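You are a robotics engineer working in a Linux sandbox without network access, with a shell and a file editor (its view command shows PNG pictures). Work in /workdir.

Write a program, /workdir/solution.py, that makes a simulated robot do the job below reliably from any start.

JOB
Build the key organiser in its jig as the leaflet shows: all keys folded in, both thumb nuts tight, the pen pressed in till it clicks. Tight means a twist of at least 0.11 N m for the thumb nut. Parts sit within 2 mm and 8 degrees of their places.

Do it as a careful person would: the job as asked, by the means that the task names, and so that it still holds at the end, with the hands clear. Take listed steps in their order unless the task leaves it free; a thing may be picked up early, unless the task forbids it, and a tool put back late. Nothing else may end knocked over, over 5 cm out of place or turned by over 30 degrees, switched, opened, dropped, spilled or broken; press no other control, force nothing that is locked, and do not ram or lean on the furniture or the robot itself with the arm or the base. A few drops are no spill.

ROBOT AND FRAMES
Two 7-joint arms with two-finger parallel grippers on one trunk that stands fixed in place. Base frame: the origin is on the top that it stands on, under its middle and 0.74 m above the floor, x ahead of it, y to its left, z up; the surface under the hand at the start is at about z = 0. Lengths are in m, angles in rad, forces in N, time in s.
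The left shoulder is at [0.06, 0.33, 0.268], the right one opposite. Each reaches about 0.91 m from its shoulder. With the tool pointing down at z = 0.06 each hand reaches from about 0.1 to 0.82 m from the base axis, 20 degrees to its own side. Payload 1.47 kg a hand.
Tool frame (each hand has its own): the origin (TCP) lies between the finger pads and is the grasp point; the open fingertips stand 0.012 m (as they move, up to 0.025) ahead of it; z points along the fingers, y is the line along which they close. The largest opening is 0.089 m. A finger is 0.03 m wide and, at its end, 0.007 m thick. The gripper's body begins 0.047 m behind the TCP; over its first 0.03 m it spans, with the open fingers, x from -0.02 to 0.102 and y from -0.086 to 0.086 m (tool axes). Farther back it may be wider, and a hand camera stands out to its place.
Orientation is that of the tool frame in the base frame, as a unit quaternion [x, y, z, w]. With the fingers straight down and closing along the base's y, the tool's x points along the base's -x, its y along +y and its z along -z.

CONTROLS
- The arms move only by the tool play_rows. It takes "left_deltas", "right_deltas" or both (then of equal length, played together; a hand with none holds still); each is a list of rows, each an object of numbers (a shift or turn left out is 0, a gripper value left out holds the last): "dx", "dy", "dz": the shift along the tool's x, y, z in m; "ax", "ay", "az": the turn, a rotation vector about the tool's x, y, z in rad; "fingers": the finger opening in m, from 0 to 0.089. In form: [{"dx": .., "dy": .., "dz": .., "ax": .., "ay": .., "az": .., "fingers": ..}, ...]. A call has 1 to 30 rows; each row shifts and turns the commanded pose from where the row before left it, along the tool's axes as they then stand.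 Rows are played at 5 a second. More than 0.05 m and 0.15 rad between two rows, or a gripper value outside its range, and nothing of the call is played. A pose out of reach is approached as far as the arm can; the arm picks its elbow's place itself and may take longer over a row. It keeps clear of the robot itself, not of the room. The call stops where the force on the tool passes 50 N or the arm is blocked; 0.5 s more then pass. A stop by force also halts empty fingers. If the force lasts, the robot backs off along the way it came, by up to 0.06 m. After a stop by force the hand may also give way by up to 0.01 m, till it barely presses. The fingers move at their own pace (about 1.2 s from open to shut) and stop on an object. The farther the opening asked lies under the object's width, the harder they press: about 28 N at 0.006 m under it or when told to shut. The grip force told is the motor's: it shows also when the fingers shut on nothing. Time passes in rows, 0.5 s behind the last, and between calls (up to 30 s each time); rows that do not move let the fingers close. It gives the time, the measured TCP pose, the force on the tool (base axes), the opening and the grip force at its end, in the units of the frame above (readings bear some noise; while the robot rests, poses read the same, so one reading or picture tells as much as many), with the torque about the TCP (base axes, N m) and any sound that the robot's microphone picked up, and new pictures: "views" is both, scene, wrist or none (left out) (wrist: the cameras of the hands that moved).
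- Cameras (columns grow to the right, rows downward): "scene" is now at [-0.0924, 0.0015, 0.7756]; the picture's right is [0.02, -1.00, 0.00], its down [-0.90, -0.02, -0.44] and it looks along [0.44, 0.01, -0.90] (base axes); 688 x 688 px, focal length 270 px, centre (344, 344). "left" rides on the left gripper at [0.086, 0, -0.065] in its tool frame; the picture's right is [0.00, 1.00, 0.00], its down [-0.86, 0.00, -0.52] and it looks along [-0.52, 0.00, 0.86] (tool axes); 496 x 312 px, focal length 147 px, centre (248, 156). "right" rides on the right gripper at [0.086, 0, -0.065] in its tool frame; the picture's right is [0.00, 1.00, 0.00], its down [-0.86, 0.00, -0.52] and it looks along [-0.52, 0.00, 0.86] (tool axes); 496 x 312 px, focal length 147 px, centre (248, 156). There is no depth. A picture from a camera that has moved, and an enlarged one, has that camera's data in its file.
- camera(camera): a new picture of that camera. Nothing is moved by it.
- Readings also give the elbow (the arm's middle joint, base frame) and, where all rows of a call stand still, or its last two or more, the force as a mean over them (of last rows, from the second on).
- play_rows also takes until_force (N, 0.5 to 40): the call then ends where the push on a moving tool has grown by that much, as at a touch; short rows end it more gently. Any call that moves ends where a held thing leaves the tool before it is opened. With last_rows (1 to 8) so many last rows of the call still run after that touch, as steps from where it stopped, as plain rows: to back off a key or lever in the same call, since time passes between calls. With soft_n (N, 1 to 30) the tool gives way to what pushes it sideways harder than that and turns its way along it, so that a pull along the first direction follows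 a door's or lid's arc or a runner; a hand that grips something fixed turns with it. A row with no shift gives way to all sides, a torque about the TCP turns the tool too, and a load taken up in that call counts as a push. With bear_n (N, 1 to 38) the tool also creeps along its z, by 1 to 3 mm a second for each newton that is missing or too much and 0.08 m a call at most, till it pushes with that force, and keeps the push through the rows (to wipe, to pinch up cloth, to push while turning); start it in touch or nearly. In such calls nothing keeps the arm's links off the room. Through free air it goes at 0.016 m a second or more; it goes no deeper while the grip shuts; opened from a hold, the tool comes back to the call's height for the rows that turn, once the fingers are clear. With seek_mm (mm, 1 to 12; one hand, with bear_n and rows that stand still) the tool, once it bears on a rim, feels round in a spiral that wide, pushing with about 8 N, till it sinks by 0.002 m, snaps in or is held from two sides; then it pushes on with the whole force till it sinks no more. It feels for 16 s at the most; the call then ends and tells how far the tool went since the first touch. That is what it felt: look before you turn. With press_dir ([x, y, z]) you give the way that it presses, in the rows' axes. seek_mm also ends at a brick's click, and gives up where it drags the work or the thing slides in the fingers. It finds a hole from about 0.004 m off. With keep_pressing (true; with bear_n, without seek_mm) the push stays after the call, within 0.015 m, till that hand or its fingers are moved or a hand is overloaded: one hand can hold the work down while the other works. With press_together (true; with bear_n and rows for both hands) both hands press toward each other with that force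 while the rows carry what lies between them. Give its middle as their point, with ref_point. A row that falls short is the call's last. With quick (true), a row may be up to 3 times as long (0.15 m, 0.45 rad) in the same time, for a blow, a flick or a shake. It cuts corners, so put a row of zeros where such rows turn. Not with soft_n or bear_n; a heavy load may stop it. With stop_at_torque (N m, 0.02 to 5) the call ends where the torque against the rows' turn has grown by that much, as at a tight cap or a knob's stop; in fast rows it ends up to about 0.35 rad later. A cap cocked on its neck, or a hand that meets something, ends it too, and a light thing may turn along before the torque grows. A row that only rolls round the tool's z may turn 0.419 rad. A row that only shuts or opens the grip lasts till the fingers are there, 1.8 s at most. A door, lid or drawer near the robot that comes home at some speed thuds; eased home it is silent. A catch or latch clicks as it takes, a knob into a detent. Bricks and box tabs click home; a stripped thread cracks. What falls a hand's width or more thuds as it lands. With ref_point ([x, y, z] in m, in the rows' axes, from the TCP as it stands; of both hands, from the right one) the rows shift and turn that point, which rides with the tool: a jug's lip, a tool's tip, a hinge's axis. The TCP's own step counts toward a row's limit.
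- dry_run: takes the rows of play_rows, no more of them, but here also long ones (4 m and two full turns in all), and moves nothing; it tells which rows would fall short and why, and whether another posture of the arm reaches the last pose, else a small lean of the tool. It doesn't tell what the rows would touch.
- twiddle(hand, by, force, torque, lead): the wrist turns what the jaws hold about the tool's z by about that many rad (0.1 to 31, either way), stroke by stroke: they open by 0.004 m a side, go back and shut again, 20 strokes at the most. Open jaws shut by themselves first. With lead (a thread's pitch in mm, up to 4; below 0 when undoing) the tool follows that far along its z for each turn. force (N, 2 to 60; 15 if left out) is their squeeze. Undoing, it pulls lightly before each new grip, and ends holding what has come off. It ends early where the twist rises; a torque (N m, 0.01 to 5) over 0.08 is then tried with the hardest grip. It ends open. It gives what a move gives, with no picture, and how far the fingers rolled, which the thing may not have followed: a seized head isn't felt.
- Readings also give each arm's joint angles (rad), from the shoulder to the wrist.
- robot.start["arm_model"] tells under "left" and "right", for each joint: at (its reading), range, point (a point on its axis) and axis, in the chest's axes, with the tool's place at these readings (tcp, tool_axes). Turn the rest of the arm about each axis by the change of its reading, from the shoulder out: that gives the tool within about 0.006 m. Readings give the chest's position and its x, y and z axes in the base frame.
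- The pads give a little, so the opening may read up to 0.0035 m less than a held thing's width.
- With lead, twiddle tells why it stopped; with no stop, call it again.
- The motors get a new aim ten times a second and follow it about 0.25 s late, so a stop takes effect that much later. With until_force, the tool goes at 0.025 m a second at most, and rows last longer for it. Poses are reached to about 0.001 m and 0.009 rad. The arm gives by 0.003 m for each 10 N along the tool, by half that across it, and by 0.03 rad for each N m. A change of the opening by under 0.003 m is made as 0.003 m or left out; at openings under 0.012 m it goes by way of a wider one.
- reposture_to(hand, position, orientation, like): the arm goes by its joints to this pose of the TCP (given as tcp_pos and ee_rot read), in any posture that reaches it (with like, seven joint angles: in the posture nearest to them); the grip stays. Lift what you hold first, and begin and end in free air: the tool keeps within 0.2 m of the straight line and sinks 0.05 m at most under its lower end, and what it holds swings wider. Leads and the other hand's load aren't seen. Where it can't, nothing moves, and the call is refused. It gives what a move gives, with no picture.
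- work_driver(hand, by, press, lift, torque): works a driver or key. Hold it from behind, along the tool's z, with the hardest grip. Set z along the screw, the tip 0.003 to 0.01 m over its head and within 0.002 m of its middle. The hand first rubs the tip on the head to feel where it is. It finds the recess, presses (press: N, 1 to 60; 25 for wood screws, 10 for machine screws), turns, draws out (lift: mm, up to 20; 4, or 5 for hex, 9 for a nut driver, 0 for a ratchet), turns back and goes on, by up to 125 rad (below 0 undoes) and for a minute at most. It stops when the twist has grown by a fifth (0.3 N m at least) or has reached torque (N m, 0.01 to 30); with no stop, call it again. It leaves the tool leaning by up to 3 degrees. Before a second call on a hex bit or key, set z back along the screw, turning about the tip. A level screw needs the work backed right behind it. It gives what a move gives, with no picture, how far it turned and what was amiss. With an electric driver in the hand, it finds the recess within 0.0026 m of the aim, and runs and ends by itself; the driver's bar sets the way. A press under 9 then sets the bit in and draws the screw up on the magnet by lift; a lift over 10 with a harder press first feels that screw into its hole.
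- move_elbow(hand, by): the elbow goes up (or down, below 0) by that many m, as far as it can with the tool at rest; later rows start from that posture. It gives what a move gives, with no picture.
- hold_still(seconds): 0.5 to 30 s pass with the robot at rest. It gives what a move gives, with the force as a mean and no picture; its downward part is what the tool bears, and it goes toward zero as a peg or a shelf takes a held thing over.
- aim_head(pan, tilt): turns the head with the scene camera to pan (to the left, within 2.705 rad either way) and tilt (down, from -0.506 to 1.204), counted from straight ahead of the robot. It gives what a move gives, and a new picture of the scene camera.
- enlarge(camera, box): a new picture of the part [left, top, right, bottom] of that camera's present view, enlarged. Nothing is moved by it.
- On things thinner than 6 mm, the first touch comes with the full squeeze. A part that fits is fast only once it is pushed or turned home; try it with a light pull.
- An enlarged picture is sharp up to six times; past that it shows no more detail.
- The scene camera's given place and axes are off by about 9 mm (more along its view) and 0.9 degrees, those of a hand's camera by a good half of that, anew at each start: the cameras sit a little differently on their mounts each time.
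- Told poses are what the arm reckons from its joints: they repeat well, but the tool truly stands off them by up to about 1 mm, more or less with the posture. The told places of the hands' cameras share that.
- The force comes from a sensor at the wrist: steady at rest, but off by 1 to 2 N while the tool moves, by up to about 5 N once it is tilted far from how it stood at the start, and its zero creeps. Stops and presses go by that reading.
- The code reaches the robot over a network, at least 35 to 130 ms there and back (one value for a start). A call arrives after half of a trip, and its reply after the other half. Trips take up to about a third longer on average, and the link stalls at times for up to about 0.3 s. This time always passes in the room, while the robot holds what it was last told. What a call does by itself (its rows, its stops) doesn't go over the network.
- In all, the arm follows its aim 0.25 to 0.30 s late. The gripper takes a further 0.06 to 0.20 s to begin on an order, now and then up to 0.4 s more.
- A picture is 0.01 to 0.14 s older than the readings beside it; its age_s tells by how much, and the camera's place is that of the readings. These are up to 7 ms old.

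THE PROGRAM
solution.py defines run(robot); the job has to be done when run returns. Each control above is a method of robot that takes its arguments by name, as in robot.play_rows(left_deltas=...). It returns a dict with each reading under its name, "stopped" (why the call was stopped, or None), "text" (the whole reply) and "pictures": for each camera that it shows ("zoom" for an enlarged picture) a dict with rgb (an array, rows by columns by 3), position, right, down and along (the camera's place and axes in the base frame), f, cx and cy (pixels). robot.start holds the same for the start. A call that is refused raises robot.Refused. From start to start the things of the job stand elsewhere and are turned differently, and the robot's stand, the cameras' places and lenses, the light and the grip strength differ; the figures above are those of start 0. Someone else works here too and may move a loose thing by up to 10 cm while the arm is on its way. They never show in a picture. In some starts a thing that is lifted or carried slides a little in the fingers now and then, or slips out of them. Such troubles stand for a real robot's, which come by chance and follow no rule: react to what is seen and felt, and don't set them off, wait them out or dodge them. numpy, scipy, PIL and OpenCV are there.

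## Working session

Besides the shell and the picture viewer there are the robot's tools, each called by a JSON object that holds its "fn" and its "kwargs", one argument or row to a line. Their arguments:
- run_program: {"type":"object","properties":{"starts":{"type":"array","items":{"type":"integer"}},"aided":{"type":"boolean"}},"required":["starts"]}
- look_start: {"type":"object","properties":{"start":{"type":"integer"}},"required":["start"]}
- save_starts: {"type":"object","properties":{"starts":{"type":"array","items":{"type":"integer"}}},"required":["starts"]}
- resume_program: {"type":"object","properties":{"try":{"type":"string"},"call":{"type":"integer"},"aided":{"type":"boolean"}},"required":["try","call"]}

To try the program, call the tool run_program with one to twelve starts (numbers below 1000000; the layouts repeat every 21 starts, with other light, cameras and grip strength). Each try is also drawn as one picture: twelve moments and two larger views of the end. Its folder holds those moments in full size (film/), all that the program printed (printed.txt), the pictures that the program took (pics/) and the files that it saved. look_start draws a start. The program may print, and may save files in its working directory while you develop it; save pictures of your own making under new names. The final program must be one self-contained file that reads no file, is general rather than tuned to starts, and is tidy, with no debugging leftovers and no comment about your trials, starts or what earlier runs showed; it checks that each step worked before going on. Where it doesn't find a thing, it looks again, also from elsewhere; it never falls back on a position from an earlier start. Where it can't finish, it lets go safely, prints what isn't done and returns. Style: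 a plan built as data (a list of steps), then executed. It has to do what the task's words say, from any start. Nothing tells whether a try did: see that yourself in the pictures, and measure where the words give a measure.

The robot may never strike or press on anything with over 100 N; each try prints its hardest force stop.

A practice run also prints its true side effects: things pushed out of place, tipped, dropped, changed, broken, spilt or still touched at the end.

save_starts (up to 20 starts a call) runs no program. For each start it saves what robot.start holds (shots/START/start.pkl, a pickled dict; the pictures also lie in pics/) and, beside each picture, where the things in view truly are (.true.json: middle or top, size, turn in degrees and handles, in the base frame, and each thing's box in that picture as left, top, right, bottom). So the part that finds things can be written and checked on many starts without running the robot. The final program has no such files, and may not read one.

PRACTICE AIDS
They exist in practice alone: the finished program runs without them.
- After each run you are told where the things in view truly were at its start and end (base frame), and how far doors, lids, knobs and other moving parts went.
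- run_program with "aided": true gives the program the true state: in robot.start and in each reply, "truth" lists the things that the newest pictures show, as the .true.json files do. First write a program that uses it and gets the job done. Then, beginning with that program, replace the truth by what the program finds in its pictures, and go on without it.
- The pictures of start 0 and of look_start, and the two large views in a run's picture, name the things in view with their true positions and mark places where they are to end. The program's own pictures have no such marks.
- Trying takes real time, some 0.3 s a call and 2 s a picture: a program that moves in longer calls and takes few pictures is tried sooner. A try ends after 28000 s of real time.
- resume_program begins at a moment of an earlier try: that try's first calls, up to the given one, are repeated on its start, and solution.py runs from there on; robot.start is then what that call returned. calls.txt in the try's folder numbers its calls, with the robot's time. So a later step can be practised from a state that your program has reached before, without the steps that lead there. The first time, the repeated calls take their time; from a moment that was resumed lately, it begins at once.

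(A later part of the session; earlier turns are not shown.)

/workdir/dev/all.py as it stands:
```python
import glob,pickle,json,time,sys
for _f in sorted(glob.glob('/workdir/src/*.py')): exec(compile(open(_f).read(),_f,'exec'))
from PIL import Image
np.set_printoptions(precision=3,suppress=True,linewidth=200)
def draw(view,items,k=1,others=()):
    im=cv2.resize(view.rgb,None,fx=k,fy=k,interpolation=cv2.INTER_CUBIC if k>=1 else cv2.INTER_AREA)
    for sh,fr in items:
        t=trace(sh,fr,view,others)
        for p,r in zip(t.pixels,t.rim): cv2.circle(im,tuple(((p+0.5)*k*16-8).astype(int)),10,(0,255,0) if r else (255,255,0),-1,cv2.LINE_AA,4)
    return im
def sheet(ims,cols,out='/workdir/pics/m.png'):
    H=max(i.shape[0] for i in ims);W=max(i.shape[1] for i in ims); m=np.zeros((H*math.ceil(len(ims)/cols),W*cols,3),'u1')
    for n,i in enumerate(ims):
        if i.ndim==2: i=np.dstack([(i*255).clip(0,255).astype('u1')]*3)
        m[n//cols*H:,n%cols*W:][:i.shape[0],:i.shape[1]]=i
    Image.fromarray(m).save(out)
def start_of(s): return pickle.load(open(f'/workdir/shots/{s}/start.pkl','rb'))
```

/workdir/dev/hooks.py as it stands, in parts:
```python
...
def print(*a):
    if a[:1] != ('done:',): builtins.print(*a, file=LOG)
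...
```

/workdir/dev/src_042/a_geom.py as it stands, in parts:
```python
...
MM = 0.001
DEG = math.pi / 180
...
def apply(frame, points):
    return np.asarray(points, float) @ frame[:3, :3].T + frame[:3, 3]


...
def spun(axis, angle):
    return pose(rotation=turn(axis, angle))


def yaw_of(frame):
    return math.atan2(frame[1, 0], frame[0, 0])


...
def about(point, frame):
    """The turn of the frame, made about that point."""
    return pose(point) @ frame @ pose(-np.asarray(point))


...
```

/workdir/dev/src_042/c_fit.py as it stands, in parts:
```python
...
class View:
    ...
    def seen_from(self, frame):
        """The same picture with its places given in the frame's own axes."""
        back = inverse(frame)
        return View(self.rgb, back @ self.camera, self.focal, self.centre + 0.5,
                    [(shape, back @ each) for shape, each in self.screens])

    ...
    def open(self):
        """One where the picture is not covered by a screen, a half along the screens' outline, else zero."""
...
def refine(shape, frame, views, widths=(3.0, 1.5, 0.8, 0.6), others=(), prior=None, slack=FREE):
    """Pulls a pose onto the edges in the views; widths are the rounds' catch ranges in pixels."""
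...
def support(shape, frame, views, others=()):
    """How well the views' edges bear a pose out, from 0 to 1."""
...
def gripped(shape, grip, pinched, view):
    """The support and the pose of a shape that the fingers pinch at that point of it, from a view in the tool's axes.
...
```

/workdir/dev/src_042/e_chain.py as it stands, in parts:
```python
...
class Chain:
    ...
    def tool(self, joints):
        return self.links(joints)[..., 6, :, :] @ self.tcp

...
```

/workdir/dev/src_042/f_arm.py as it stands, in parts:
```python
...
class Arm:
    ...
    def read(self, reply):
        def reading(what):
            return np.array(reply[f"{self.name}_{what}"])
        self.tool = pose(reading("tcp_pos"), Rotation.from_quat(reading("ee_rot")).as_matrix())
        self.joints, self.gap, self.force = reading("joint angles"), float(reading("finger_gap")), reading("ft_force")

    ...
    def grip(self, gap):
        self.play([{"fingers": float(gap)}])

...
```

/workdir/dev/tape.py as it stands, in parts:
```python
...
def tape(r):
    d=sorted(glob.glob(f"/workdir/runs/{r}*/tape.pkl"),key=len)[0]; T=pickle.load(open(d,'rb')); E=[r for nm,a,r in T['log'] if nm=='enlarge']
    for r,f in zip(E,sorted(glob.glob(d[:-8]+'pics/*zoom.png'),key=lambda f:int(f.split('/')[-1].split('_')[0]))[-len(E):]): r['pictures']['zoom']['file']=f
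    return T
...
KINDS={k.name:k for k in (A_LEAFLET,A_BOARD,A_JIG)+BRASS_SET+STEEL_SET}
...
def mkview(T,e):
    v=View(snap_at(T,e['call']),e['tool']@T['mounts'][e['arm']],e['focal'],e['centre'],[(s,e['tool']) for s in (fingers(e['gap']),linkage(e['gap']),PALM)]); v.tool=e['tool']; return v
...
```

```bash
cd /workdir; cat src/d_kinds.py; cat dev/kin.py; cat dev/inject3.py; cat dev/hooks.py
```

```text
# ---------------------------------------------------------------- what each kind of thing looks like

def tint(rgb, more, less):
    return (rgb[..., more] - rgb[..., less]) / np.sqrt(rgb.max(-1) + 20)


def ramp(values, low, high):
    return ((values - low) / (high - low)).clip(0, 1)


def blue(rgb):
    return ramp(tint(rgb, 2, 0), 3.3, 6)


def red(rgb):
    return ramp(tint(rgb, 0, 1), 4, 6.5)


def grey(rgb):
    return ramp(tint(rgb, 2, 0), -4, 0)


def black(rgb):
    return 1 - ramp(rgb.max(-1), 35, 90)


def white(rgb):
    return ramp(rgb.min(-1), 70, 220)


def brassy(rgb):
    return ramp(rgb[..., 1], 60, 220) / 2 + ramp(tint(rgb, 1, 2) - tint(rgb, 0, 1), 0.5, 4) / 2


def orange(rgb):
    return ramp(tint(rgb, 0, 1), 2.6, 4.4)


def steel_or_orange(rgb):
    steel = ramp(tint(rgb, 2, 0), -3.2, -1.2) * ramp(tint(rgb, 2, 0), 2.4, 1.2)
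    return np.maximum(ramp(tint(rgb, 0, 1), 3.4, 5.2), 0.7 * steel * ramp(rgb.max(-1), 40, 90))


def unpainted(rgb):
    return 0 * rgb[..., 0]


def slot_shows(frame, views, others):
    return support(SLOT, frame, views, others)


def tab_shows(frame, views, others):
    """The share of the pen's tab that is seen to be orange, less the share that is seen not to be."""
    points = apply(frame, WITHIN_TAB)
    return np.mean([(2 * orange(sample(view.tone, view.project(points)[0])) - 1)
                    * view.shows(points, [(BARREL, frame), *others]) for view in views])


def top_shows(frame, views, others):
    """Above zero if the nut's top face is seen to be plain, below zero if it is not, as the underside with its collar."""
    points, marks = apply(frame, ON_NUT), []
    for view in views:
        seen, tones = view.shows(points, others), sample(view.tone, view.project(points)[0]).mean(-1)
        spokes = seen.reshape(4, -1).all(0)
        if spokes.sum() > 6 and unit(view.camera[:3, 3] - frame[:3, 3]) @ frame[:3, 2] > 0.4:
            dark, middle, light = np.percentile(tones[seen], (8, 50, 92))
            _, inner, _, outer = tones.reshape(4, -1)[:, spokes]
            step = max(abs(np.median(inner - outer)) / (middle + 10) - 0.08, 0)
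            marks.append(np.clip(0.9 - 2 * (light - dark) / (middle + 10) - 4 * step, -1, 0.4))
    return sum(marks) / len(views)


def attitudes(yaws, *leans):
    """Turns about the upright, in degrees, of a thing that lies flat or has a lean: a roll and a pitch."""
    return [turn(Z, yaw * DEG) @ turn(Y, pitch * DEG) @ turn(X, roll * DEG)
            for roll, pitch in leans or [(0, 0)] for yaw in yaws]


def turns_at(height, rotations):
    """The rotations made about a point on a thing's z, so many mm up."""
    return [about(height * MM * Z, pose(rotation=rotation)) for rotation in rotations]


class Kind:
    """A kind of thing: its looks, the height of its foot, the grid and the attitudes at which it is sought, and its symmetry.

    It fits its place in so many turns about its z. Twins are moves that are easily mistaken for none,
    and the hallmark rates a detail that tells them apart. Fallen attitudes are tried where the others fit nothing well."""

    def __init__(self, name, shape, paint, height, pitch, attitudes,
                 turns=2, twins=(), reversible=False, hallmark=None, fallen=()):
        self.name, self.shape, self.paint, self.twins, self.hallmark = name, shape, paint, twins, hallmark
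        self.height, self.pitch, self.attitudes, self.fallen = height, pitch, attitudes, fallen
        self.turns = [spun(Z, 2 * math.pi * k / turns) for k in range(turns)]
        self.round, self.reversible = turns > 2, reversible

    def nearest(self, frame, other):
        """Of the poses that look the same as frame, the one that is turned most like the other."""
        return min((frame @ spin for spin in self.turns), key=lambda each: apart(each, other)[1])

    def tidy(self, frame):
        """The same pose with its better face up and, if the thing is round, its y level."""
        if self.reversible and frame[2, 2] < 0:
            frame = frame @ about(self.shape.middle, spun(X, math.pi))
        if self.round:
            side = unit(np.cross(Z, frame[:3, 2])) if abs(frame[2, 2]) < math.cos(2 * DEG) else Y
            frame = frame @ spun(Z, math.atan2(-side @ frame[:3, 0], side @ frame[:3, 1]))
        return frame


PLATE_ATTITUDES = attitudes(range(0, 180, 4), (0, 0), (0, 18), (35, 0))
TOPPLED, ON_EDGE = attitudes(range(0, 360, 4), (113, 0), (85, 0)), attitudes(range(0, 180, 4), (90, 0))
KEY_ATTITUDES = attitudes(range(0, 360, 8)) + attitudes(range(0, 360, 12), (45, 0), (0, 35))
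RING_ATTITUDES = attitudes([0]) + attitudes(range(0, 360, 45), (40, 0))
NUT_ATTITUDES = attitudes([0]) + attitudes(range(0, 360, 30), (22, 0), (52, 0), (90, 0))
ANY_ROLL = [(roll, 0) for roll in range(0, 360, 45)]
PEN_ATTITUDES = attitudes(range(0, 180, 8), *ANY_ROLL)
FLIP = attitudes([0], (180, 0))
KEY_TWINS = turns_at(1.1, FLIP)
RING_TWINS = turns_at(1.5, RING_ATTITUDES[1::2])
NUT_TWINS = turns_at(2, FLIP + attitudes(range(0, 360, 60), (40, 0), (90, 0), (140, 0)))
PEN_TWINS = turns_at(0, attitudes([0, 180], *ANY_ROLL))

A_LEAFLET = Kind("leaflet", LEAFLET, grey, 0, 5, attitudes(range(60, 121, 3)))
A_BOARD = Kind("parts board", BOARD, grey, 0, 4, attitudes(range(0, 180, 3)))
A_JIG = Kind("jig", JIG, grey, 0, 3, attitudes(range(0, 180, 4)))
A_POST_SCALE = Kind("post scale", POST_SCALE, blue, 10, 2, PLATE_ATTITUDES, fallen=TOPPLED)
A_BRASS_KEY = Kind("brass key", KEY, brassy, 12, 1.3, KEY_ATTITUDES, turns=1, twins=KEY_TWINS)
A_LINER = Kind("liner", LINER, red, 13, 2, PLATE_ATTITUDES, reversible=True)
A_STEEL_KEY = Kind("steel key", KEY, white, 12, 1.3, KEY_ATTITUDES, turns=1, twins=KEY_TWINS)
A_RING = Kind("spacer ring", RING, white, 12, 1, RING_ATTITUDES, turns=12, twins=RING_TWINS, reversible=True)
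A_PEN_SCALE = Kind("pen scale", PEN_SCALE, blue, 12, 2, PLATE_ATTITUDES,
                   twins=turns_at(4, FLIP), hallmark=slot_shows, fallen=ON_EDGE)
A_NUT = Kind("thumb nut", NUT, black, 4, 1, NUT_ATTITUDES, turns=12, twins=NUT_TWINS, hallmark=top_shows)
A_PEN = Kind("pen", PEN, steel_or_orange, 5, 1.3, PEN_ATTITUDES, twins=PEN_TWINS, hallmark=tab_shows)


# ---------------------------------------------------------------- recognising things

POSSIBLE, CONFIRMED, LIKELY, SURE = 1.35, 1.7, 1.85, 2.4
ROUGHLY = np.array([5 * MM, 5 * MM, 8 * MM, 18 * DEG, 18 * DEG, 8 * DEG])
NEARLY = np.array([2.5 * MM] * 3 + [6 * DEG] * 3)
KNOWN = np.array([0.3 * MM] * 3 + [5 * DEG] * 3)
TWIN_SPREAD = np.array([2 * MM] * 3 + [12 * DEG] * 3)
RESTING_HEIGHTS = np.array([0, 8, 16, 18]) * MM


class Thing:
    """Something that has been seen. In a hand it has a grip: its pose in the tool's frame."""

    def __init__(self, kind, frame, merit=0.0):
        self.kind, self.shape, self.frame, self.merit = kind, kind.shape, frame, merit
        self.grip = self.hold = self.use = self.seat = None
        self.misses = 0

    @property
    def centre(self):
        return apply(self.frame, self.shape.middle)

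    def overlaps(self, other, slack=2.5 * MM):
        """The share of this thing that lies in the other or within slack of it."""
        points = apply(inverse(other.frame) @ self.frame, self.shape.edges[self.shape.edges[:, 13] == 1, :3])
        hollow = [(points @ planes[:, :3].T + planes[:, 3]).max(1) < -slack for planes, _, _, _ in other.shape.wells]
        return np.mean((other.shape.distance(points) < slack) & ~np.any(hollow, axis=0))


def showing(shape, frame, views, others=()):
    """Those of the views that show a fair share of the shape."""
    return [view for view in views if view.shows(apply(frame, shape.skin), others).mean() > 0.4]


def likeness(kind, frame, views, others=()):
    """How well the silhouette's blurred edges, the sharp edges and the paint within bear a pose out, in sum."""
    marks = []
    for view in showing(kind.shape, frame, views, others):
        found = trace(kind.shape, frame, view, others)
        edges = kind.shape.edges[found.index]
        rim = found.rim & (edges[:, 13] == 1) & (edges[:, 15] < 0)
        if rim.sum() > 8:
            pixels, normals, scale = found.pixels[rim][None], found.normals[rim], found.scale[rim, None] * MM
            cues = sample(view.cues(kind.paint, 1.5 ** round(math.log(max(0.6 * scale.mean(), 1), 1.5))), pixels)
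            paint = kind.paint(sample(view.tone, pixels - 1.8 * scale * normals)).mean()
            marks.append(min((cues * cue_weights(normals, True)).sum(-1).mean(), 1.2) * min(1, 4 * paint)
                         + support(kind.shape, frame, [view], others) + paint / 2)
    return sum(marks) / (len(marks) + 0.02)


def raised(frame, lift, views):
    """The pose moved by lift along the line of sight, on which the views are least sure of it."""
    sight = frame[:3, 3] - np.mean([view.camera[:3, 3] for view in views], axis=0)
    return shifted(frame, lift * sight / sight[2])


def rested(kind, frame, views, others, worth):
    """The pose laid flat on the surface under it, if the views agree with that."""
    lowest = apply(frame, kind.shape.points)[:, 2].min()
    if -9 * MM < lowest < 0:
        frame = raised(frame, -lowest, views)
    side = max((spun(X, quarter * math.pi / 2) for quarter in range(4)), key=lambda each: (frame @ each)[2, 2])
    flat = righted(frame @ side) @ inverse(side)
    lifts = RESTING_HEIGHTS - apply(flat, kind.shape.points)[:, 2].min()
    trials, even = [(worth(frame), frame)], apart(flat, frame)[1] < 3 * DEG
    for lift in sorted(lifts[np.abs(lifts) < (5 if even else 9) * MM], key=abs)[:2]:
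        evident = bool(even and abs(lift) < 2 * MM)
        trial = refine(kind.shape, raised(flat, lift, views), views, (4, 2.5, 1.5, 0.8, 0.6)[evident:], others, slack=FLAT)
        trial = aligned(kind, trial, views, others)
        trials.append((worth(trial) + (0.3 if evident else 0.1) - 0.005 * abs(lift) / MM, trial))
    return max(trials, key=lambda each: each[0])[1]


def aligned(kind, frame, views, others):
    """The pose, for a pen slid along its length till the tab covers what is orange: its ribs mislead the edge fit."""
    if kind is not A_PEN:
        return frame
    shifts = np.arange(-24, 25) * 0.25 * MM
    marks = np.array([tab_shows(frame @ slid(x), views, others) for x in shifts])
    return frame @ slid(shifts[marks > marks.max() - 0.02].mean()) if marks.max() > 0.3 else frame


def recognise(kind, frame, views, spread=ROUGHLY, others=(), close=False):
    """The thing of this kind that fits best near the frame. In close views its edges count for more than its paint."""
    def merit(trial):
        detail = kind.hallmark(trial, views, others) if kind.hallmark else 0
        edges = 1.5 * (support(kind.shape, trial, views, others) - 0.4) + 0.5 * detail if close else 0
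        return likeness(kind, trial, views, others) + 0.3 * detail + edges

    def worth(trial):
        return merit(trial) + 0.03 * trial[2, 2]

    def sharpened(trial):
        return aligned(kind, refine(kind.shape, trial, views, (2, 1.2, 0.8, 0.6), others), views, others)

    starts = [(search(kind.shape, paint, [frame], views, spread), paint) for paint in (kind.paint, unpainted)[:1 + close]]
    if close:
        starts.append((refine(kind.shape, frame, views, (8, 6, 4, 3), others, slack=NEARLY), unpainted))
    frame, paint = max(((sharpened(start), paint) for start, paint in starts), key=lambda each: worth(each[0]))
    frames = [frame]
    if worth(frame) > (0.5 if close else 1):
        twins = [search(kind.shape, paint, [frame @ twin], views, TWIN_SPREAD, (1.5, 1, 0.7), 50) for twin in kind.twins]
        frames += [sharpened(twin) for twin in sorted(twins, key=worth)[-5:]]
    frame = max(frames, key=worth)
    frame = max([frame] + [frame @ twin for twin in kind.twins], key=worth)
    frame = kind.tidy(rested(kind, frame, views, others, worth))
    sunk = not -4 * MM < apply(frame, kind.shape.points)[:, 2].min() < 48 * MM
    return Thing(kind, frame, 0.0 if sunk else merit(frame))


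def confirmed(thing, views, others):
    """The thing as close views show it. If it fits poorly as it was thought to lie, it is sought afresh round there."""
    fits = [recognise(thing.kind, thing.frame, views, 1.5 * NEARLY, others, close=True)]
    if fits[0].merit < SURE:
        nearby = [each for each in spot(thing.kind, views, thing.centre, 15 * MM, others, max(thing.centre[2] - 8 * MM, 4 * MM))
                  if np.linalg.norm(each.centre - thing.centre) < 25 * MM]
        fits += [recognise(thing.kind, each.frame, views, NEARLY, others, close=True) for each in nearby[:2]]
    return max(fits, key=lambda each: each.merit)


def spot(kind, views, centre, radius, others=(), height=None):
    """What might be things of this kind round centre, the likeliest first."""
    centre = np.r_[centre[:2], height or kind.height * MM]
    things = []
    for rotations in (kind.attitudes, kind.fallen):
        if not rotations or any(thing.merit > 2.1 for thing in things):
            break
        proposals, tried = [each for view in views for each in propose(kind, rotations, view, centre, radius, 6)], []
        for _, frame in sorted(proposals, key=lambda each: -each[0]):
            place = apply(frame, kind.shape.middle)
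            if len(tried) < 12 and all(np.linalg.norm(place - each) > 9 * MM for each in tried):
                things.append(recognise(kind, frame, showing(kind.shape, frame, views) or views, others=others))
                tried += [place, things[-1].centre]
    return sorted(things, key=lambda thing: -thing.merit)


def spot_fixtures(kind, views, centre, radius):
    """What might be large things of this kind that stand flat on the table, the likeliest first."""
    things, spread = [], np.array([10 * MM, 10 * MM, 1 * MM, 0, 0, 3 * DEG])
    centre = np.r_[centre[:2], kind.height * MM]
    for _, frame in (each for view in views for each in propose(kind, kind.attitudes, view, centre, radius, 4)):
        frame = on_table(frame)
        seeing = showing(kind.shape, frame, views) or views
        frame = search(kind.shape, kind.paint, [frame], seeing, spread, (8, 5, 3), 80)
        marks = [silhouette_marks(kind.shape, frame[None, :3, 3], frame[None, :3, :3], view, kind.paint, 1.5)
                 for view in seeing]
        things.append(Thing(kind, on_table(frame), np.mean(marks)))
    return sorted(things, key=lambda thing: -thing.merit)
# kinematic stand-in for the robot: planning tests without pictures
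exec(open('/workdir/dev/tape.py').read())
import copy
def unpack(d):
    t=Thing(KINDS[d['kind']],d['frame'].copy(),d['merit']); t.seat=d['seat']
    if d['shape']: t.shape=dict(B=BRASS_BOARD,S=STEEL_BOARD)[d['shape']]
    return t
class Kin:
    class Refused(Exception): pass
    def __init__(s,start,reply=None):
        s.start=dict(start); s.start['pictures']={k:dict(p,rgb=np.zeros(p['rgb'] if isinstance(p['rgb'],tuple) else p['rgb'].shape,'u1')) for k,p in start['pictures'].items()}
        s.r=dict(reply or start); s.n=0; s.low=9
    def attach(s,b):
        s.b=b; s.arm={a.name:a for a in b.arms}
        for a in b.arms: a.read(s.r); a.aim=a.tool
    def put(s,h,tool,j):
        s.r=dict(s.r); s.r.update({h+'_tcp_pos':tool[:3,3].tolist(),h+'_ee_rot':quaternion(tool),h+'_joint angles':list(j),'stopped':None,'text':''}); s.n+=1; return s.r
    def reposture_to(s,hand,position,orientation,like): return s.put(hand,pose(position,Rotation.from_quat(orientation).as_matrix()),like)
    def walk(s,a):
        h='left' if 'left_deltas' in a else 'right'; arm=s.arm[h]; t=pose(s.r[h+'_tcp_pos'],Rotation.from_quat(s.r[h+'_ee_rot']).as_matrix()); j=np.array([s.r[h+'_joint angles']]); ok=True; gap=None
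        for row in a[h+'_deltas']:
            t=t@pose([row.get(c,0) for c in('dx','dy','dz')],turn([row.get(c,0) for c in('ax','ay','az')],1)); gap=row.get('fingers',gap)
        j,re=arm.chain.solve(t[None],j)
        return h,t,j[0],bool(re[0]),gap
    def dry_run(s,**a): return dict(text='' if s.walk(a)[3] else 'short')
    def play_rows(s,**a):
        h,t,j,ok,gap=s.walk(a)
        if not ok: s.short=getattr(s,'short',0)+1
        r=s.put(h,t,j)
        if gap is not None: r[h+'_finger_gap']=gap or getattr(s,'width',0)
        return r
    def hold_still(s,**a): return dict(s.r,stopped=None)
def builder_at(T,step,call=None):
    st=[x for x in T['states'] if x['step']==step][0]; call=call or st['call']
    reply=next(r for nm,a,r in T['log'][:call][::-1] if nm not in('enlarge','dry_run') and not isinstance(r,str))
    k=Kin(T['start'],reply); b=Builder(k,PLAN); k.attach(b); c=b.scene
    for a,m in zip(c.arms,st['mounts']): a.mount=m
    c.jig,c.base,c.mover.sides=unpack(st['jig']),st['base'],st['sides']
    c.boards,c.loose,c.built,c.mover.standing=([unpack(d) for d in st[x]] for x in('boards','loose','built','standing'))
    for bd in c.boards: c.homes.update(dict.fromkeys(BRASS_SET if bd.shape is BRASS_BOARD else STEEL_SET,bd))
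    for t in c.built: c.wanted[t.kind]-=1
    return b,k
def brief(t): return f'{t.kind.name[:7]} {t.merit:.2f} {(t.centre * 1000).round().astype(int).tolist()} t{tilt_of(t.frame) / DEG:.0f} y{yaw_of(t.frame)/DEG:.0f}'
def why(b,arm,chain):
    goals=np.array([chain]); out=[]
    for tw in TWISTS:
        j=arm.chain.seeds(goals[:,0],tw); row=[]
        for s in range(len(chain)):
            j,re=arm.chain.solve(goals[:,s],j); row.append((int(re[0]),(b.mover.rooms(arm,j)[0,1:]*1000).round().tolist()))
        out.append(row[-1])
    return out
# dev only: lets parts fall just after the pick
_take = Builder.take; DROPPED = Counter(); DICE = []
CHANCE = {A_POST_SCALE: 0.9, A_BRASS_KEY: 0.25, A_LINER: 0.5, A_STEEL_KEY: 0.25, A_RING: 0.25, A_PEN_SCALE: 0.7, A_NUT: 0.25, A_PEN: 0.5}
def take(s, arm, thing, option):
    _take(s, arm, thing, option)
    if not DICE: DICE.append(np.random.default_rng(int(abs(s.scene.jig.centre[1]) * 1e6)))
    d = DICE[0]
    if DROPPED[thing.kind] < s.scene.wanted[thing.kind] and not s.scene.is_threaded(thing):
        DROPPED[thing.kind] += 1
        if d.uniform() < CHANCE[thing.kind]:
            way = unit((s.scene.jig.centre - arm.aim[:3, 3]) * (1, 1, 0)) * d.uniform(0, 0.05)
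            goal = hoisted(shifted(arm.aim @ spun(X, d.uniform(-25, 25) * DEG) @ spun(Y, d.uniform(-20, 20) * DEG), way), thing)
            if arm.can_move(goal): arm.move(goal)
            print(no(), 'INJECT drop', thing.kind.name)
            arm.play([{'fingers': thing.hold.width + 0.006}, {}, {}, {'fingers': 0.0}]); arm.grip(0)
Builder.take = take
# dev only: records every reply, can replay a recording, prints diagnostics
import pickle, time, traceback, os, zlib
np.set_printoptions(precision=2, suppress=True, linewidth=200)
REPLAY = None  # (path, number of calls)
import faulthandler, builtins
LOG = open('log.txt', 'w', buffering=1); faulthandler.enable(LOG)
def print(*a):
    if a[:1] != ('done:',): builtins.print(*a, file=LOG)
U6 = np.array([MM] * 3 + [DEG] * 3)
class Tape:
    def __init__(s, robot, old=None, upto=0):
        s.robot, s.log, s.old, s.upto = robot, [], old, upto
        s.Refused = robot.Refused
        s.start = old['start'] if old else robot.start
        s.truth = []
    def __getattr__(s, name):
        def f(**a):
            n = len(s.log)
            if s.old and n < s.upto:
                nm, _, r = s.old['log'][n]
                if nm != name: raise SystemExit(f'replay differs at call {n + 1}: {nm} vs {name}')
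            else:
                try: r = getattr(s.robot, name)(**a)
                except s.Refused as e: r = str(e)
            s.log.append((name, a, r))
            if isinstance(r, str): print(f'  #{n + 1} {name} refused: {r[:200]}'); raise s.Refused(r)
            if r.get('truth'): s.truth = r['truth']
            if r.get('stopped') and 'until_force' not in a: print(f'  #{n + 1} {name} stopped: {r["stopped"][:110]}')
            if name == 'twiddle': print(f'  #{n + 1} twiddle', {k: v for k, v in a.items() if k != 'hand'}, r['time_s'], np.array(r[a['hand'] + '_tcp_pos']) * 1000, r[a['hand'] + '_ft_force'], r[a['hand'] + '_ft_torque'], r[a['hand'] + '_finger_gap'], [l[:230] for l in r['text'].split('\n') if not l.startswith(('left_', 'right_', 'chest', 'head', 'time_s', 'truth'))])
            if name not in ('dry_run', 'twiddle', 'enlarge'):
                odd = [l[:200] for l in r['text'].split('\n') if not l.startswith(('left_', 'right_', 'chest', 'head', 'time_s', 'truth', 'stopped', 'left joints', 'right joints'))]
                odd = [l for l in odd if not l.startswith(('stopped in row', 'hardest press', 'stops so far'))]
                if odd: print(f'  #{n + 1} {name} says', odd)
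            return r
        return f
TAPE = None
def wrap(cls, name, after):
    f = getattr(cls, name)
    def g(*a, **k):
        r = f(*a, **k); after(r, *a, **k); return r
    setattr(cls, name, g)
def no(): return f' #{len(TAPE.log)}'
def brief(t): return f'{t.kind.name[:7]} {t.merit:.2f} {(t.centre * 1000).round().astype(int).tolist()} t{tilt_of(t.frame) / DEG:.0f}'
def near_truth(t):
    ts = [e for e in TAPE.truth if t.kind.name.split()[0] in e['name']]
    e = min(ts, key=lambda e: np.linalg.norm(t.centre - e['centre']), default=None)
    return '' if e is None else f"err {(t.centre - e['centre']) / MM} t{e['tilt']} y{e['yaw']}"
wrap(Scene, 'find_fixtures', lambda r, s: print(no(), 'fixtures', [brief(t) for t in [s.jig] + s.boards + s.mover.standing]))
wrap(Scene, 'take_stock', lambda r, s, c, kinds, v: print(no(), 'stock', [brief(t) for t in s.loose if t.kind in kinds]))
wrap(Scene, 'confirm', lambda r, s, arm, t: print(no(), 'confirm', arm.name, brief(t), round(yaw_of(t.frame) / DEG), near_truth(t)))
wrap(Builder, 'go_over', lambda r, s, *a: print(no(), 'over', r[0].name, {FIT: 'fit', PASS: 'pass', LAY: 'lay'}[r[1].use], f'cost {r[1].cost:.1f} w{r[1].hold.width / MM:.0f} lean{math.acos(min(1, -r[1].tool[2, 2])) / DEG:.0f}', 'floor' * bool(r[1].on_floor), r[0].joints))
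wrap(Builder, 'close_on', lambda r, s, arm, t, o: print(no(), f'closed gap {arm.gap / MM:.1f} bite {bite(o.hold) / MM:.1f} grip-plan', (offset_of(t.grip, inverse(o.hold.tool)) / U6)[:3]))
def _lies(r, t, seat):
    f = __import__('sys')._getframe(2)
    if 'merits' in f.f_locals: print(no(), 'lies', r, np.round(f.f_locals['merits'], 2), offset_of(t.kind.tidy(t.frame), t.kind.tidy(seat)) / U6)
_la = lies_at
def lies_at(t, seat):
    r = _la(t, seat); _lies(r, t, seat); return r
wrap(Scene, 'is_seated', lambda r, s, t, v: print(no(), 'seated', r, near_truth(t)))
wrap(Scene, 'unbook', lambda r, s, t, seen: print(no(), 'unbooked', brief(seen), near_truth(seen)))
wrap(Arm, 'bear', lambda r, arm, f, gap=None, **o: gap is None and print(no(), 'bore', f, o, arm.tool[:3, 3] / MM, arm.force, arm.held and near_truth(arm.held)))
wrap(Builder, 'lay_down', lambda r, s, arm: print(no(), 'laid', brief(s.scene.loose[-1])))
wrap(Builder, 'hand_over', lambda r, s, arm: print(no(), 'handed over'))
_sh = Builder.sight_held
def sight_held(s, arm, view):
    before = arm.held.grip; _sh(s, arm, view)
    print(no(), 'held', offset_of(arm.held.grip, before) / U6, f'{support(arm.held.shape, arm.held.frame, [view]):.2f} gap {arm.gap / MM:.1f}', near_truth(arm.held))
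Builder.sight_held = sight_held
_sj = Scene.sight_jig
def sight_jig(s, view):
    before = s.jig.frame; r = _sj(s, view)
    print(no(), 'jig', r, offset_of(s.jig.frame, before) / U6, f'z{s.jig.frame[2, 3] / MM:.1f} sup {support(JIG, s.jig.frame, [view], s.screens()):.2f}',
          *(('posts', (inverse(s.jig.frame) @ s.base)[:2, 3] / MM, round(yaw_of(inverse(s.jig.frame) @ s.base) / DEG, 2)) if s.built and r else ()))
    return r
Scene.sight_jig = sight_jig
wrap(Builder, 'lower', lambda r, s, arm, step, *a: print(no(), f'lowered to {r:.1f} of {step.entry:.1f} F', arm.force, 'off', (inverse(s.scene.base @ step.seat) @ arm.held.frame)[:2, 3] / MM, f't={TAPE.log[-1][2]["time_s"]}', near_truth(arm.held)))
KINDS = {k.name: k for k in (A_LEAFLET, A_BOARD, A_JIG) + BRASS_SET + STEEL_SET}
STATES = []
def pack(t): return dict(kind=t.kind.name, frame=t.frame, merit=t.merit, seat=getattr(t, 'seat', None), shape='B' if t.shape is BRASS_BOARD else 'S' if t.shape is STEEL_BOARD else None)
def unpack(d):
    t = Thing(KINDS[d['kind']], d['frame'], d['merit']); t.seat = d['seat']
    if d['shape']: t.shape = dict(B=BRASS_BOARD, S=STEEL_BOARD)[d['shape']]
    return t
_do = Builder.do
def do(s, step):
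    c = s.scene; n = next(i for i, e in enumerate(PLAN) if e is step)
    if n < SKIP[0]: return True
    print('STEP', n)
    STATES.append(dict(step=n, call=len(TAPE.log) + SKIP[1], mounts=[a.mount for a in s.arms], aims=[a.aim for a in s.arms], jig=pack(c.jig), base=c.base, sides=s.mover.sides,
                       **{k: [pack(t) for t in v] for k, v in dict(boards=c.boards, loose=c.loose, built=c.built, standing=s.mover.standing).items()}))
    return _do(s, step)
Builder.do = do
SKIP = [0, 0]
def restore(c, st):
    for a, m, aim in zip(c.arms, st['mounts'], st['aims']): a.mount, a.aim = m, aim; a.read(TAPE.robot.start)
    c.jig, c.base, c.mover.sides = unpack(st['jig']), st['base'], st['sides']
    c.boards, c.loose, c.built, c.mover.standing = ([unpack(d) for d in st[k]] for k in ('boards', 'loose', 'built', 'standing'))
    for b in c.boards: c.homes.update(dict.fromkeys(BRASS_SET if b.shape is BRASS_BOARD else STEEL_SET, b))
    for t in c.built: c.wanted[t.kind] -= 1
VIEWS = []; BUILDER = []
wrap(Builder, '__init__', lambda r, s, *a: BUILDER.append(s))
def _rec(v, arm, *a):
    h, c = arm.held, BUILDER[0].scene; f = __import__('sys')._getframe(2)
    VIEWS.append(dict(call=len(TAPE.log), arm=arm.name, gap=arm.gap, why=f.f_code.co_name, held=h and h.kind.name, grip=h and h.grip.copy(), built=[(t.kind.name, t.seat) for t in c.built],
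                      jig=c.jig and c.jig.frame.copy(), base=c.base, focal=v.focal, centre=v.centre + .5, tool=v.tool, thing=pack(f.f_locals['thing']) if f.f_locals.get('thing') else None, loose=[pack(t) for t in c.loose]))
wrap(Arm, 'snap', _rec)
RESUME = None
_run = run
def run(robot):
    global TAPE
    TAPE = Tape(robot)
    if RESUME:
        TAPE.start, st = pickle.loads(zlib.decompress(RESUME))
        for p in TAPE.start['pictures'].values(): p['rgb'] = np.zeros(p['rgb'], 'u1')
        if st: SKIP[:] = st['step'], st['call']; Scene.survey = lambda c: restore(c, st)
        else:
            _sv = Scene.survey
            def survey(c):
                for a in c.arms: a.read(robot.start); a.aim = a.tool
                for a in c.arms: a.grip(0.089)
                _sv(c)
            Scene.survey = survey
    t = time.process_time()
    try: _run(TAPE)
    except BaseException: print(traceback.format_exc()[-1500:])
    finally:
        builtins.print('END', *open('log.txt').read().splitlines()[-1:])
        print('rss', __import__('resource').getrusage(0).ru_maxrss >> 10, 'calls', len(TAPE.log), 'cpu', round(time.process_time() - t), 'time', next((r['time_s'] for _, _, r in TAPE.log[::-1] if 'time_s' in r and not isinstance(r, str)), 0))
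        for nm, a, r in TAPE.log:
            if nm == 'enlarge' and not isinstance(r, str): r['pictures']['zoom']['rgb'] = None
        start = dict(TAPE.start); start['pictures'] = {k: dict(p, rgb=p['rgb'].shape) for k, p in start['pictures'].items()}
        pickle.dump(dict(start=start, log=TAPE.log, states=STATES, views=VIEWS, mounts={a.name: a.mount for a in BUILDER[0].arms}), open('tape.pkl', 'wb'))
```

```bash
cd /workdir; cat dev/tape.py; cat dev/sub.py; sed -n 1,60p runs/046_start13/log.txt | cut -c1-220; echo ......; sed -n 1,50p runs/046_start11/log.txt | cut -c1-220
```

```text
exec(open('/workdir/dev/all.py').read())
def tape(r):
    d=sorted(glob.glob(f"/workdir/runs/{r}*/tape.pkl"),key=len)[0]; T=pickle.load(open(d,'rb')); E=[r for nm,a,r in T['log'] if nm=='enlarge']
    for r,f in zip(E,sorted(glob.glob(d[:-8]+'pics/*zoom.png'),key=lambda f:int(f.split('/')[-1].split('_')[0]))[-len(E):]): r['pictures']['zoom']['file']=f
    return T
def show(T,a,b,h=None,n=260):
    for i in range(a-1,min(b,len(T['log']))):
        nm,ar,r=T['log'][i]
        if isinstance(r,str): print(i+1,nm,'REFUSED',r[:n]); continue
        if nm in('enlarge','dry_run'): continue
        k=h or ('left' if 'left_deltas' in ar or ar.get('hand')=='left' else 'right')
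        rows=ar.get(k+'_deltas',[])
        print(i+1,nm,k[0],len(rows),{a:b for a,b in ar.items() if 'deltas' not in a and a not in('hand','position','orientation','like')},r['time_s'],np.array(r[k+'_tcp_pos'])*1000,'F',r[k+'_ft_force'],'T',r[k+'_ft_torque'],'g',round(r[k+'_finger_gap']*1000,1),(r['stopped'] or '')[:n])
def pics(T,idx,k=1): return [cv2.resize(T['log'][i-1][2]['pictures']['zoom']['rgb'],None,fx=k,fy=k,interpolation=cv2.INTER_AREA) for i in idx]
def aims(T):
    """yields call number, hand, rows, args, aim, tool, reply"""
    aim={}; last={}
    for i,(nm,ar,r) in enumerate(T['log']):
        if isinstance(r,str) or nm in('enlarge','dry_run'): continue
        for k in ('left','right'):
            tool=pose(r[k+'_tcp_pos'],Rotation.from_quat(r[k+'_ee_rot']).as_matrix())
            if nm=='reposture_to' and ar['hand']==k: aim[k]=pose(ar['position'],Rotation.from_quat(ar['orientation']).as_matrix())
            elif k+'_deltas' in ar and k in aim:
                for row in ar[k+'_deltas']: aim[k]=aim[k]@pose([row.get(c,0) for c in('dx','dy','dz')],turn([row.get(c,0) for c in('ax','ay','az')],1))
            else: continue
            yield i+1,k,nm,ar,aim[k],tool,r
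            if r['stopped']: aim[k]=tool
def snap_at(T,n):
    """the joined picture whose last tile is call n"""
    log=T['log']; i=n-1; idx=[]
    while log[i][0]=='enlarge': idx.insert(0,i); i-=1
    boxes=np.array([log[i][1]['box'] for i in idx]); cols=len(set(boxes[:,0]))
    ims=[np.array(Image.open(log[i][2]['pictures']['zoom']['file']).convert('RGB')) for i in idx]
    return np.vstack([np.hstack(ims[k:k+cols]) for k in range(0,len(ims),cols)])
def fit(im,w=620): return cv2.resize(im,None,fx=w/im.shape[1],fy=w/im.shape[1],interpolation=cv2.INTER_AREA)
KINDS={k.name:k for k in (A_LEAFLET,A_BOARD,A_JIG)+BRASS_SET+STEEL_SET}
U6=np.array([MM]*3+[DEG]*3)
def views_of_run(r):
    V=pickle.load(open(f'/workdir/runs/{r}/views.pkl','rb'))
    for e in V:
        v=View(e['rgb'],e['camera'],e['focal'],e['centre'],[(s,e['tool']) for s in (fingers(e['gap']),linkage(e['gap']),PALM)]); v.tool=e['tool']; e['view']=v
    return V
def mkview(T,e):
    v=View(snap_at(T,e['call']),e['tool']@T['mounts'][e['arm']],e['focal'],e['centre'],[(s,e['tool']) for s in (fingers(e['gap']),linkage(e['gap']),PALM)]); v.tool=e['tool']; return v
def crop(view,items,k=2,m=30,others=()):
    p=view.project(np.vstack([apply(f,s.points) for s,f in items[:1]]))[0]; a=((p.min(0)-m).clip(0)*k).astype(int); b=((p.max(0)+m)*k).astype(int)
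    return draw(view,items,k,others)[a[1]:b[1],a[0]:b[0]]
def sub(p,a,b):
    p='/workdir/src/'+p if '/' not in p else p
    t=open(p).read(); assert t.count(a)==1,(p,a[:60],t.count(a)); open(p,'w').write(t.replace(a,b))
 #16 fixtures ['jig 0.99 [291, 112, 9] t0', 'parts b 1.06 [308, 332, 4] t0', 'parts b 1.64 [298, -225, 4] t0', 'leaflet 0.94 [546, 80, 133] t0']
 #32 stock ['liner 2.53 [330, 330, 17] t0', 'spacer  2.48 [280, 282, 19] t0', 'spacer  2.46 [235, 283, 19] t0', 'post sc 2.37 [200, 261, 24] t7', 'brass k 1.93 [280, 357, 18] t0', 'brass k 1.88 [235, 358, 19] t0']
 #32 stock ['pen sca 2.64 [369, -227, 20] t0', 'steel k 2.56 [271, -195, 19] t0', 'steel k 2.53 [226, -193, 19] t0', 'thumb n 2.40 [222, -269, 14] t0', 'pen 2.18 [276, -282, 12] t90', 'thumb n 2.03 [243, -129, 11] t90']
STEP 0
 #35 over right fit cost 0.7 w26 lean7  [ 1.38  0.58  0.01  1.65 -0.17  0.9   1.51]
 #44 confirm right post sc 2.93 [200, 261, 25] t8 179 err [-0.18  0.37  0.63] t7 y-1.0
 #48 closed gap 25.9 bite 2.5 grip-plan [ 1.06 -0.06 -0.62]
 #52 INJECT drop post scale
the post scale slipped out of the fingers
 #63 stock ['post sc 2.39 [211, 233, 22] t43']
 #66 over left fit cost 2.1 w5 lean43  [ 0.95 -0.07  0.04  2.54 -0.4   1.35  1.21]
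 #75 confirm left post sc 2.74 [211, 234, 21] t40 0 err [-0.08 -0.48  0.71] t40 y0.0
 #79 closed gap 4.3 bite 10.5 grip-plan [ 0.25 -0.03 -0.73]
 #88 held [ 0.25 -0.15  1.38  1.29  1.57 -0.04] 0.37 gap 4.3 err [-0.9   4.    1.03] t1 y12.0
 #88 jig True [ 1.53  1.29  0.69 -0.05 -0.07 -0.06] z0.7 sup 0.85
 #90 lowered to 4.7 of 4.6 F [ 0.5  0.7 -0.2] off [0.41 0.07] t=133.2 err [-0.44  3.49  0.75] t1 y12.0
the post scale caught on the pocket's rim
 #98 held [ 0.   -0.14 -0.54 -0.92 -0.7   0.35] 0.38 gap 4.3 err [ 2.01 -9.12  1.59] t1 y-162.0
 #98 jig True [-0.19 -0.28 -0.44  0.11 -0.04 -0.01] z0.3 sup 0.77
 #100 lowered to 5.6 of 4.6 F [0.4 0.7 1. ] off [ 0.53 -0.8 ] t=144.6 err [  2.39 -11.67   0.25] t1 y-159.0
  #101 play_rows says ['the left tool went since the first touch: [-0.0007, -0.0004, -0.001]']
 #101 bore 6 {'seek_mm': 2} [244.9 106.1  55.6] [ 0.7 -1.3  4.4] err [ 13.54 -27.76  -0.14] t0 y-134.0
the post scale caught on the pocket's rim
the place is out of reach
the place is out of reach
the place is out of reach
the place is out of reach
the place is out of reach
the place is out of reach
the place is out of reach
the place is out of reach
the place is out of reach
the place is out of reach
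the place is out of reach
the place is out of reach
NOT DONE: lay the post scale in the jig's pocket
NOT DONE: put a brass key on its post
NOT DONE: put a brass key on its post
NOT DONE: have both brass keys folded in
NOT DONE: put the liner on the posts
NOT DONE: put a steel key on its post
NOT DONE: put a steel key on its post
NOT DONE: put a spacer ring on its post
NOT DONE: put a spacer ring on its post
NOT DONE: have both steel keys folded in
NOT DONE: put the pen scale on the posts, slot up
NOT DONE: screw a thumb nut on tight
NOT DONE: screw a thumb nut on tight
NOT DONE: press the pen in till it clicks
rss 387 calls 103 cpu 72 time 165.1
......
 #16 fixtures ['jig 1.05 [288, 90, 9] t0', 'parts b 1.13 [259, 280, 4] t0', 'parts b 1.19 [250, -261, 4] t0', 'leaflet 0.90 [495, 80, 132] t0']
 #32 stock ['liner 2.51 [280, 280, 17] t0', 'post sc 2.45 [193, 281, 33] t16', 'spacer  2.40 [230, 232, 19] t0', 'spacer  2.33 [185, 232, 19] t0', 'brass k 1.65 [185, 306, 22] t14', 'brass k 1.55 [230, 308, 18] t0']
 #32 stock ['pen sca 2.55 [320, -265, 20] t0', 'steel k 2.38 [222, -231, 18] t0', 'steel k 2.37 [177, -228, 19] t0', 'thumb n 2.19 [257, -354, 10] t25', 'pen 1.82 [281, -166, 8] t135']
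STEP 0
 #35 over right fit cost 0.8 w26 lean16  [1.29 0.5  0.01 1.8  0.3  0.65 0.14]
 #44 confirm right post sc 2.57 [193, 282, 33] t16 52 err [ 0.03 -0.46  0.84] t16 y-128.0
 #48 closed gap 25.9 bite 2.5 grip-plan [-0.57  0.07  0.14]
 #53 INJECT drop post scale
the post scale slipped out of the fingers
 #64 stock ['liner 2.43 [280, 280, 17] t0', 'spacer  2.39 [184, 232, 19] t0', 'post sc 2.26 [217, 251, 29] t30', 'brass k 2.25 [185, 307, 19] t0', 'brass k 2.11 [210, 272, 16] t156']
 #69 over right fit cost 2.1 w5 lean4  [ 1.31  0.77 -0.    1.31 -0.07  1.09  1.96]
 #78 confirm right post sc 2.41 [217, 251, 29] t30 55 err [0.19 0.22 0.6 ] t30 y-125.0
 #82 closed gap 4.3 bite 10.7 grip-plan [-0.34 -0.02 -0.33]
 #91 held [-2.84 -0.12  0.74  0.85  1.52  4.4 ] 0.50 gap 4.3 err [-2.23  1.9   1.17] t0 y49.0
 #91 jig True [ 0.16 -0.41 -0.52 -0.52 -0.16  0.23] z-0.5 sup 0.54
 #93 lowered to 6.5 of 4.6 F [0.  0.1 0.2] off [0.82 0.03] t=149.5 err [-3.14  1.55  1.38] t2 y53.0
the post scale caught on the pocket's rim
 #104 held [-1.5  -0.04  1.01  3.3  -0.12  3.19] 0.57 gap 4.3 err [-1.41  1.61  1.61] t3 y53.0
 #104 jig True [-0.2  -0.02  0.48  0.25  0.03 -0.09] z-0.0 sup 0.55
 #106 lowered to 6.3 of 4.6 F [-0.1  0.   0.3] off [-0.03  0.18] t=158.8 err [-1.82  1.79  1.68] t2 y57.0
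  #107 play_rows says ['the right tool went since the first touch: [-0.002, 0.0022, -0.0048]']
 #107 bore 6 {'seek_mm': 2} [255.9  54.2  50.3] [ 1.1 -3.6  5. ] err [-2.31  1.75  1.83] t0 y56.0
 #112 jig True [ 0.31  0.28 -0.31  0.35  0.3   0.24] z-0.4 sup 0.59 posts [ 0.3  -0.37] -0.42
 #112 lies True [0.58 0.59 0.49] [-0.74  0.08 -0.1  -0.55 -0.14 -0.47]
 #112 seated True err [ 0.28 -0.14  0.2 ] t0 y56.0
STEP 1
 #116 over right lay cost 11.8 w52 lean40 floor [ 1.03  1.    0.06  0.98  0.55  1.55 -2.19]
 #123 confirm right brass k 2.89 [210, 273, 10] t172 68 err [-0.17  0.53  1.34] t180 y67.0
 #139 over left pass cost 7.1 w8 lean37 floor [-0.5  -0.63 -0.05  3.02  0.45  1.25 -2.8 ]
 #146 confirm left brass k 2.65 [210, 273, 10] t180 67 err [-0.48  0.82  0.52] t180 y67.0
 #150 closed gap 21.9 bite 2.5 grip-plan [0.16 0.01 2.12]
  #153 reposture_to refused: it found no way there; nothing moved
  #154 reposture_to refused: it found no way there; nothing moved
  #155 reposture_to refused: it found no way there; nothing moved
  #156 reposture_to refused: it found no way there; nothing moved
  #157 reposture_to refused: it found no way there; nothing moved
  #158 reposture_to refused: it found no way there; nothing moved
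  #159 reposture_to refused: it found no way there; nothing moved
 #171 closed gap 8.1 bite 3.6 grip-plan [0.28 0.03 0.41]
 #174 handed over
  #177 reposture_to refused: it found no way there; nothing moved
reposture_to was refused: it found no way there; nothing moved
  #178 reposture_to refused: it found no way there; nothing moved
reposture_to was refused: it found no way there; nothing moved
the brass key slipped out of the fingers
 #194 stock ['brass k 2.25 [185, 307, 19] t0', 'brass k 1.58 [203, -82, 5] t16']
  #197 reposture_to refused: it found no way there; nothing moved
 #200 over left fit cost 3.3 w8 lean36 floor [ 0.99 -0.53  0.03  2.95 -0.32  1.28 -0.38]
 #207 confirm left brass k 2.55 [185, 308, 17] t0 -90 err [ 0.21  0.5  -0.21] t0 y-90.0
 #215 over right fit cost 2.6 w55 lean15  [1.27 0.82 0.02 1.22 0.26 1.19 1.18]
```

```bash
cd /workdir; export OMP_NUM_THREADS=1; cat dev/all.py | head -30; cat dev/t_held.py; cat > /tmp/ta.py <<'E'
exec(open('/workdir/dev/kin.py').read())
import time
ims=[]
for run,calls in (('046_start13',(88,98)),('046_start11',(91,104))):
    T=tape(run)
    for e in T['views']:
        if e['call'] in calls and e['held']:
            v=mkview(T,e); vt=v.seen_from(v.tool); shape=KINDS[e['held']].shape; grip=e['grip']
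            posts=[np.array([x,0,24])*MM for x in (47,-47)]
            pinched=min(posts,key=lambda p:np.linalg.norm(apply(grip,p)))
            t=time.time()
            slack = np.array([5 * MM, 0.4 * MM, 0.5 * MM, 1.5 * DEG, 3 * DEG, 4 * DEG])
            res=[]
            for a in range(-90,91,4):
                f=refine(shape,grip@about(pinched,spun(Z,a*DEG)),[vt],(4,2.5,1.5,.8,.6),slack=slack)
                res.append((support(shape,f,[vt]),a,f))
            res.sort(key=lambda r:-r[0])
            tr=[x for x in T['log'][e['call']-1][2].get('truth',[]) if 'post' in x['name']]
            print(run,e['call'],[(round(r[0],2),r[1]) for r in res[:5]],'t',round(time.time()-t,1), 'yaw',yaw_of(v.tool@res[0][2])/DEG, apply(v.tool@res[0][2],shape.middle)/MM,[(np.array(x['centre'])/MM,x['yaw']) for x in tr])
            m,g=gripped(shape,res[0][2],pinched,vt); print('   then',round(m,2),yaw_of(v.tool@g)/DEG,apply(v.tool@g,shape.middle)/MM)
E
python3 /tmp/ta.py
```

```text
import glob,pickle,json,time,sys
for _f in sorted(glob.glob('/workdir/src/*.py')): exec(compile(open(_f).read(),_f,'exec'))
from PIL import Image
np.set_printoptions(precision=3,suppress=True,linewidth=200)
def draw(view,items,k=1,others=()):
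    im=cv2.resize(view.rgb,None,fx=k,fy=k,interpolation=cv2.INTER_CUBIC if k>=1 else cv2.INTER_AREA)
    for sh,fr in items:
        t=trace(sh,fr,view,others)
        for p,r in zip(t.pixels,t.rim): cv2.circle(im,tuple(((p+0.5)*k*16-8).astype(int)),10,(0,255,0) if r else (255,255,0),-1,cv2.LINE_AA,4)
    return im
def sheet(ims,cols,out='/workdir/pics/m.png'):
    H=max(i.shape[0] for i in ims);W=max(i.shape[1] for i in ims); m=np.zeros((H*math.ceil(len(ims)/cols),W*cols,3),'u1')
    for n,i in enumerate(ims):
        if i.ndim==2: i=np.dstack([(i*255).clip(0,255).astype('u1')]*3)
        m[n//cols*H:,n%cols*W:][:i.shape[0],:i.shape[1]]=i
    Image.fromarray(m).save(out)
def start_of(s): return pickle.load(open(f'/workdir/shots/{s}/start.pkl','rb'))
# in-hand estimates against the truth: python3 dev/t_held.py part/of
exec(open('/workdir/dev/kin.py').read())
part,of=map(int,sys.argv[1].split('/')); out=[]
for d in sorted(glob.glob('/workdir/runs/0[23]?_start*/tape.pkl'))[part::of]:
    run=d.split('/')[-2]
    if run<'025': continue
    T=pickle.load(open(d,'rb')); Z_=[r for nm,a,r in T['log'] if nm=='enlarge']; L=T['log']
    for r,f in zip(Z_,sorted(glob.glob(d[:-8]+'pics/*zoom.png'),key=lambda f:int(f.split('/')[-1].split('_')[0]))[-len(Z_):]): r['pictures']['zoom']['file']=f
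    for e in T.get('views',[]):
        if e['why']!='present': continue
        k=KINDS[e['held']]; mid=k.shape.middle-(1.5*MM*X if k is A_PEN else 0); est=apply(e['tool']@e['grip'],mid)
        tr=[t for t in L[e['call']-1][2].get('truth',[]) if {'pen':'mini pen','post scale':'post scale','pen scale':'pen scale'}.get(k.name,k.name.split()[0]) in t['name']]
        t=min(tr,key=lambda t:np.linalg.norm(est-t['centre']),default=None)
        if t is None: continue
        v=mkview(T,e); own=v.seen_from(v.tool); tc=apply(inverse(v.tool),np.array(t['centre'])); G=e['grip']
        err=lambda g:((apply(g,mid)-tc)*1000)
        tcp=apply(inverse(G),(0,0,.015)); pin={A_RING:(0,0,.0015),A_NUT:(0,0,.003),A_PEN:(0,0,.0085)}.get(k,(0 if k.shape is KEY and tcp[0]<.018 else tcp[0],0,.002))
        m,g0=gripped(k.shape,G,np.array(pin),own); slides=[]; g2=g0
        passed=any(x['why']=='hand_over' and e['call']-40<x['call']<e['call'] for x in T['views'])
        out.append(dict(run=run,call=e['call'],kind=k.name,passed=passed,prior=err(G),tilt=t['tilt'],
            fits=[(err(g),support(k.shape,g,[own]),tilt_of(v.tool@g)/DEG) for g in [g0,g2]+slides]))
pickle.dump(out,open(f'/tmp/held{part}.pkl','wb'))
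046_start13 88 [(np.float64(0.67), 6), (np.float64(0.57), -6), (np.float64(0.52), 14), (np.float64(0.5), -14), (np.float64(0.5), 10)] t 1.0 yaw 13.123199596532105 [266.878 140.364  82.617] [(array([267., 141.,  81.]), 12.0)]
   then 0.67 12.961753265164282 [266.795 140.477  82.344]
046_start13 98 [(np.float64(0.64), 10), (np.float64(0.5), 6), (np.float64(0.47), -6), (np.float64(0.46), -14), (np.float64(0.43), 14)] t 1.0 yaw -162.19351132168495 [313.917  89.096  82.648] [(array([314.,  89.,  82.]), -162.0)]
   then 0.65 -162.22652466835626 [314.015  89.214  82.475]
046_start11 91 [(np.float64(0.6), -6), (np.float64(0.49), -2), (np.float64(0.46), -10), (np.float64(0.28), -86), (np.float64(0.26), -74)] t 1.2 yaw -130.06399043157083 [291.545  87.847  82.842] [(array([293.,  86.,  82.]), 49.0)]
   then 0.6 -130.81148529178034 [291.643  87.825  82.807]
046_start11 104 [(np.float64(0.58), -2), (np.float64(0.44), 2), (np.float64(0.29), -6), (np.float64(0.29), -90), (np.float64(0.28), -78)] t 0.9 yaw -125.84889532108963 [289.472  90.179  84.179] [(array([292.,  88.,  82.]), 53.0)]
   then 0.58 -126.07093418190287 [289.426  90.258  84.223]
```

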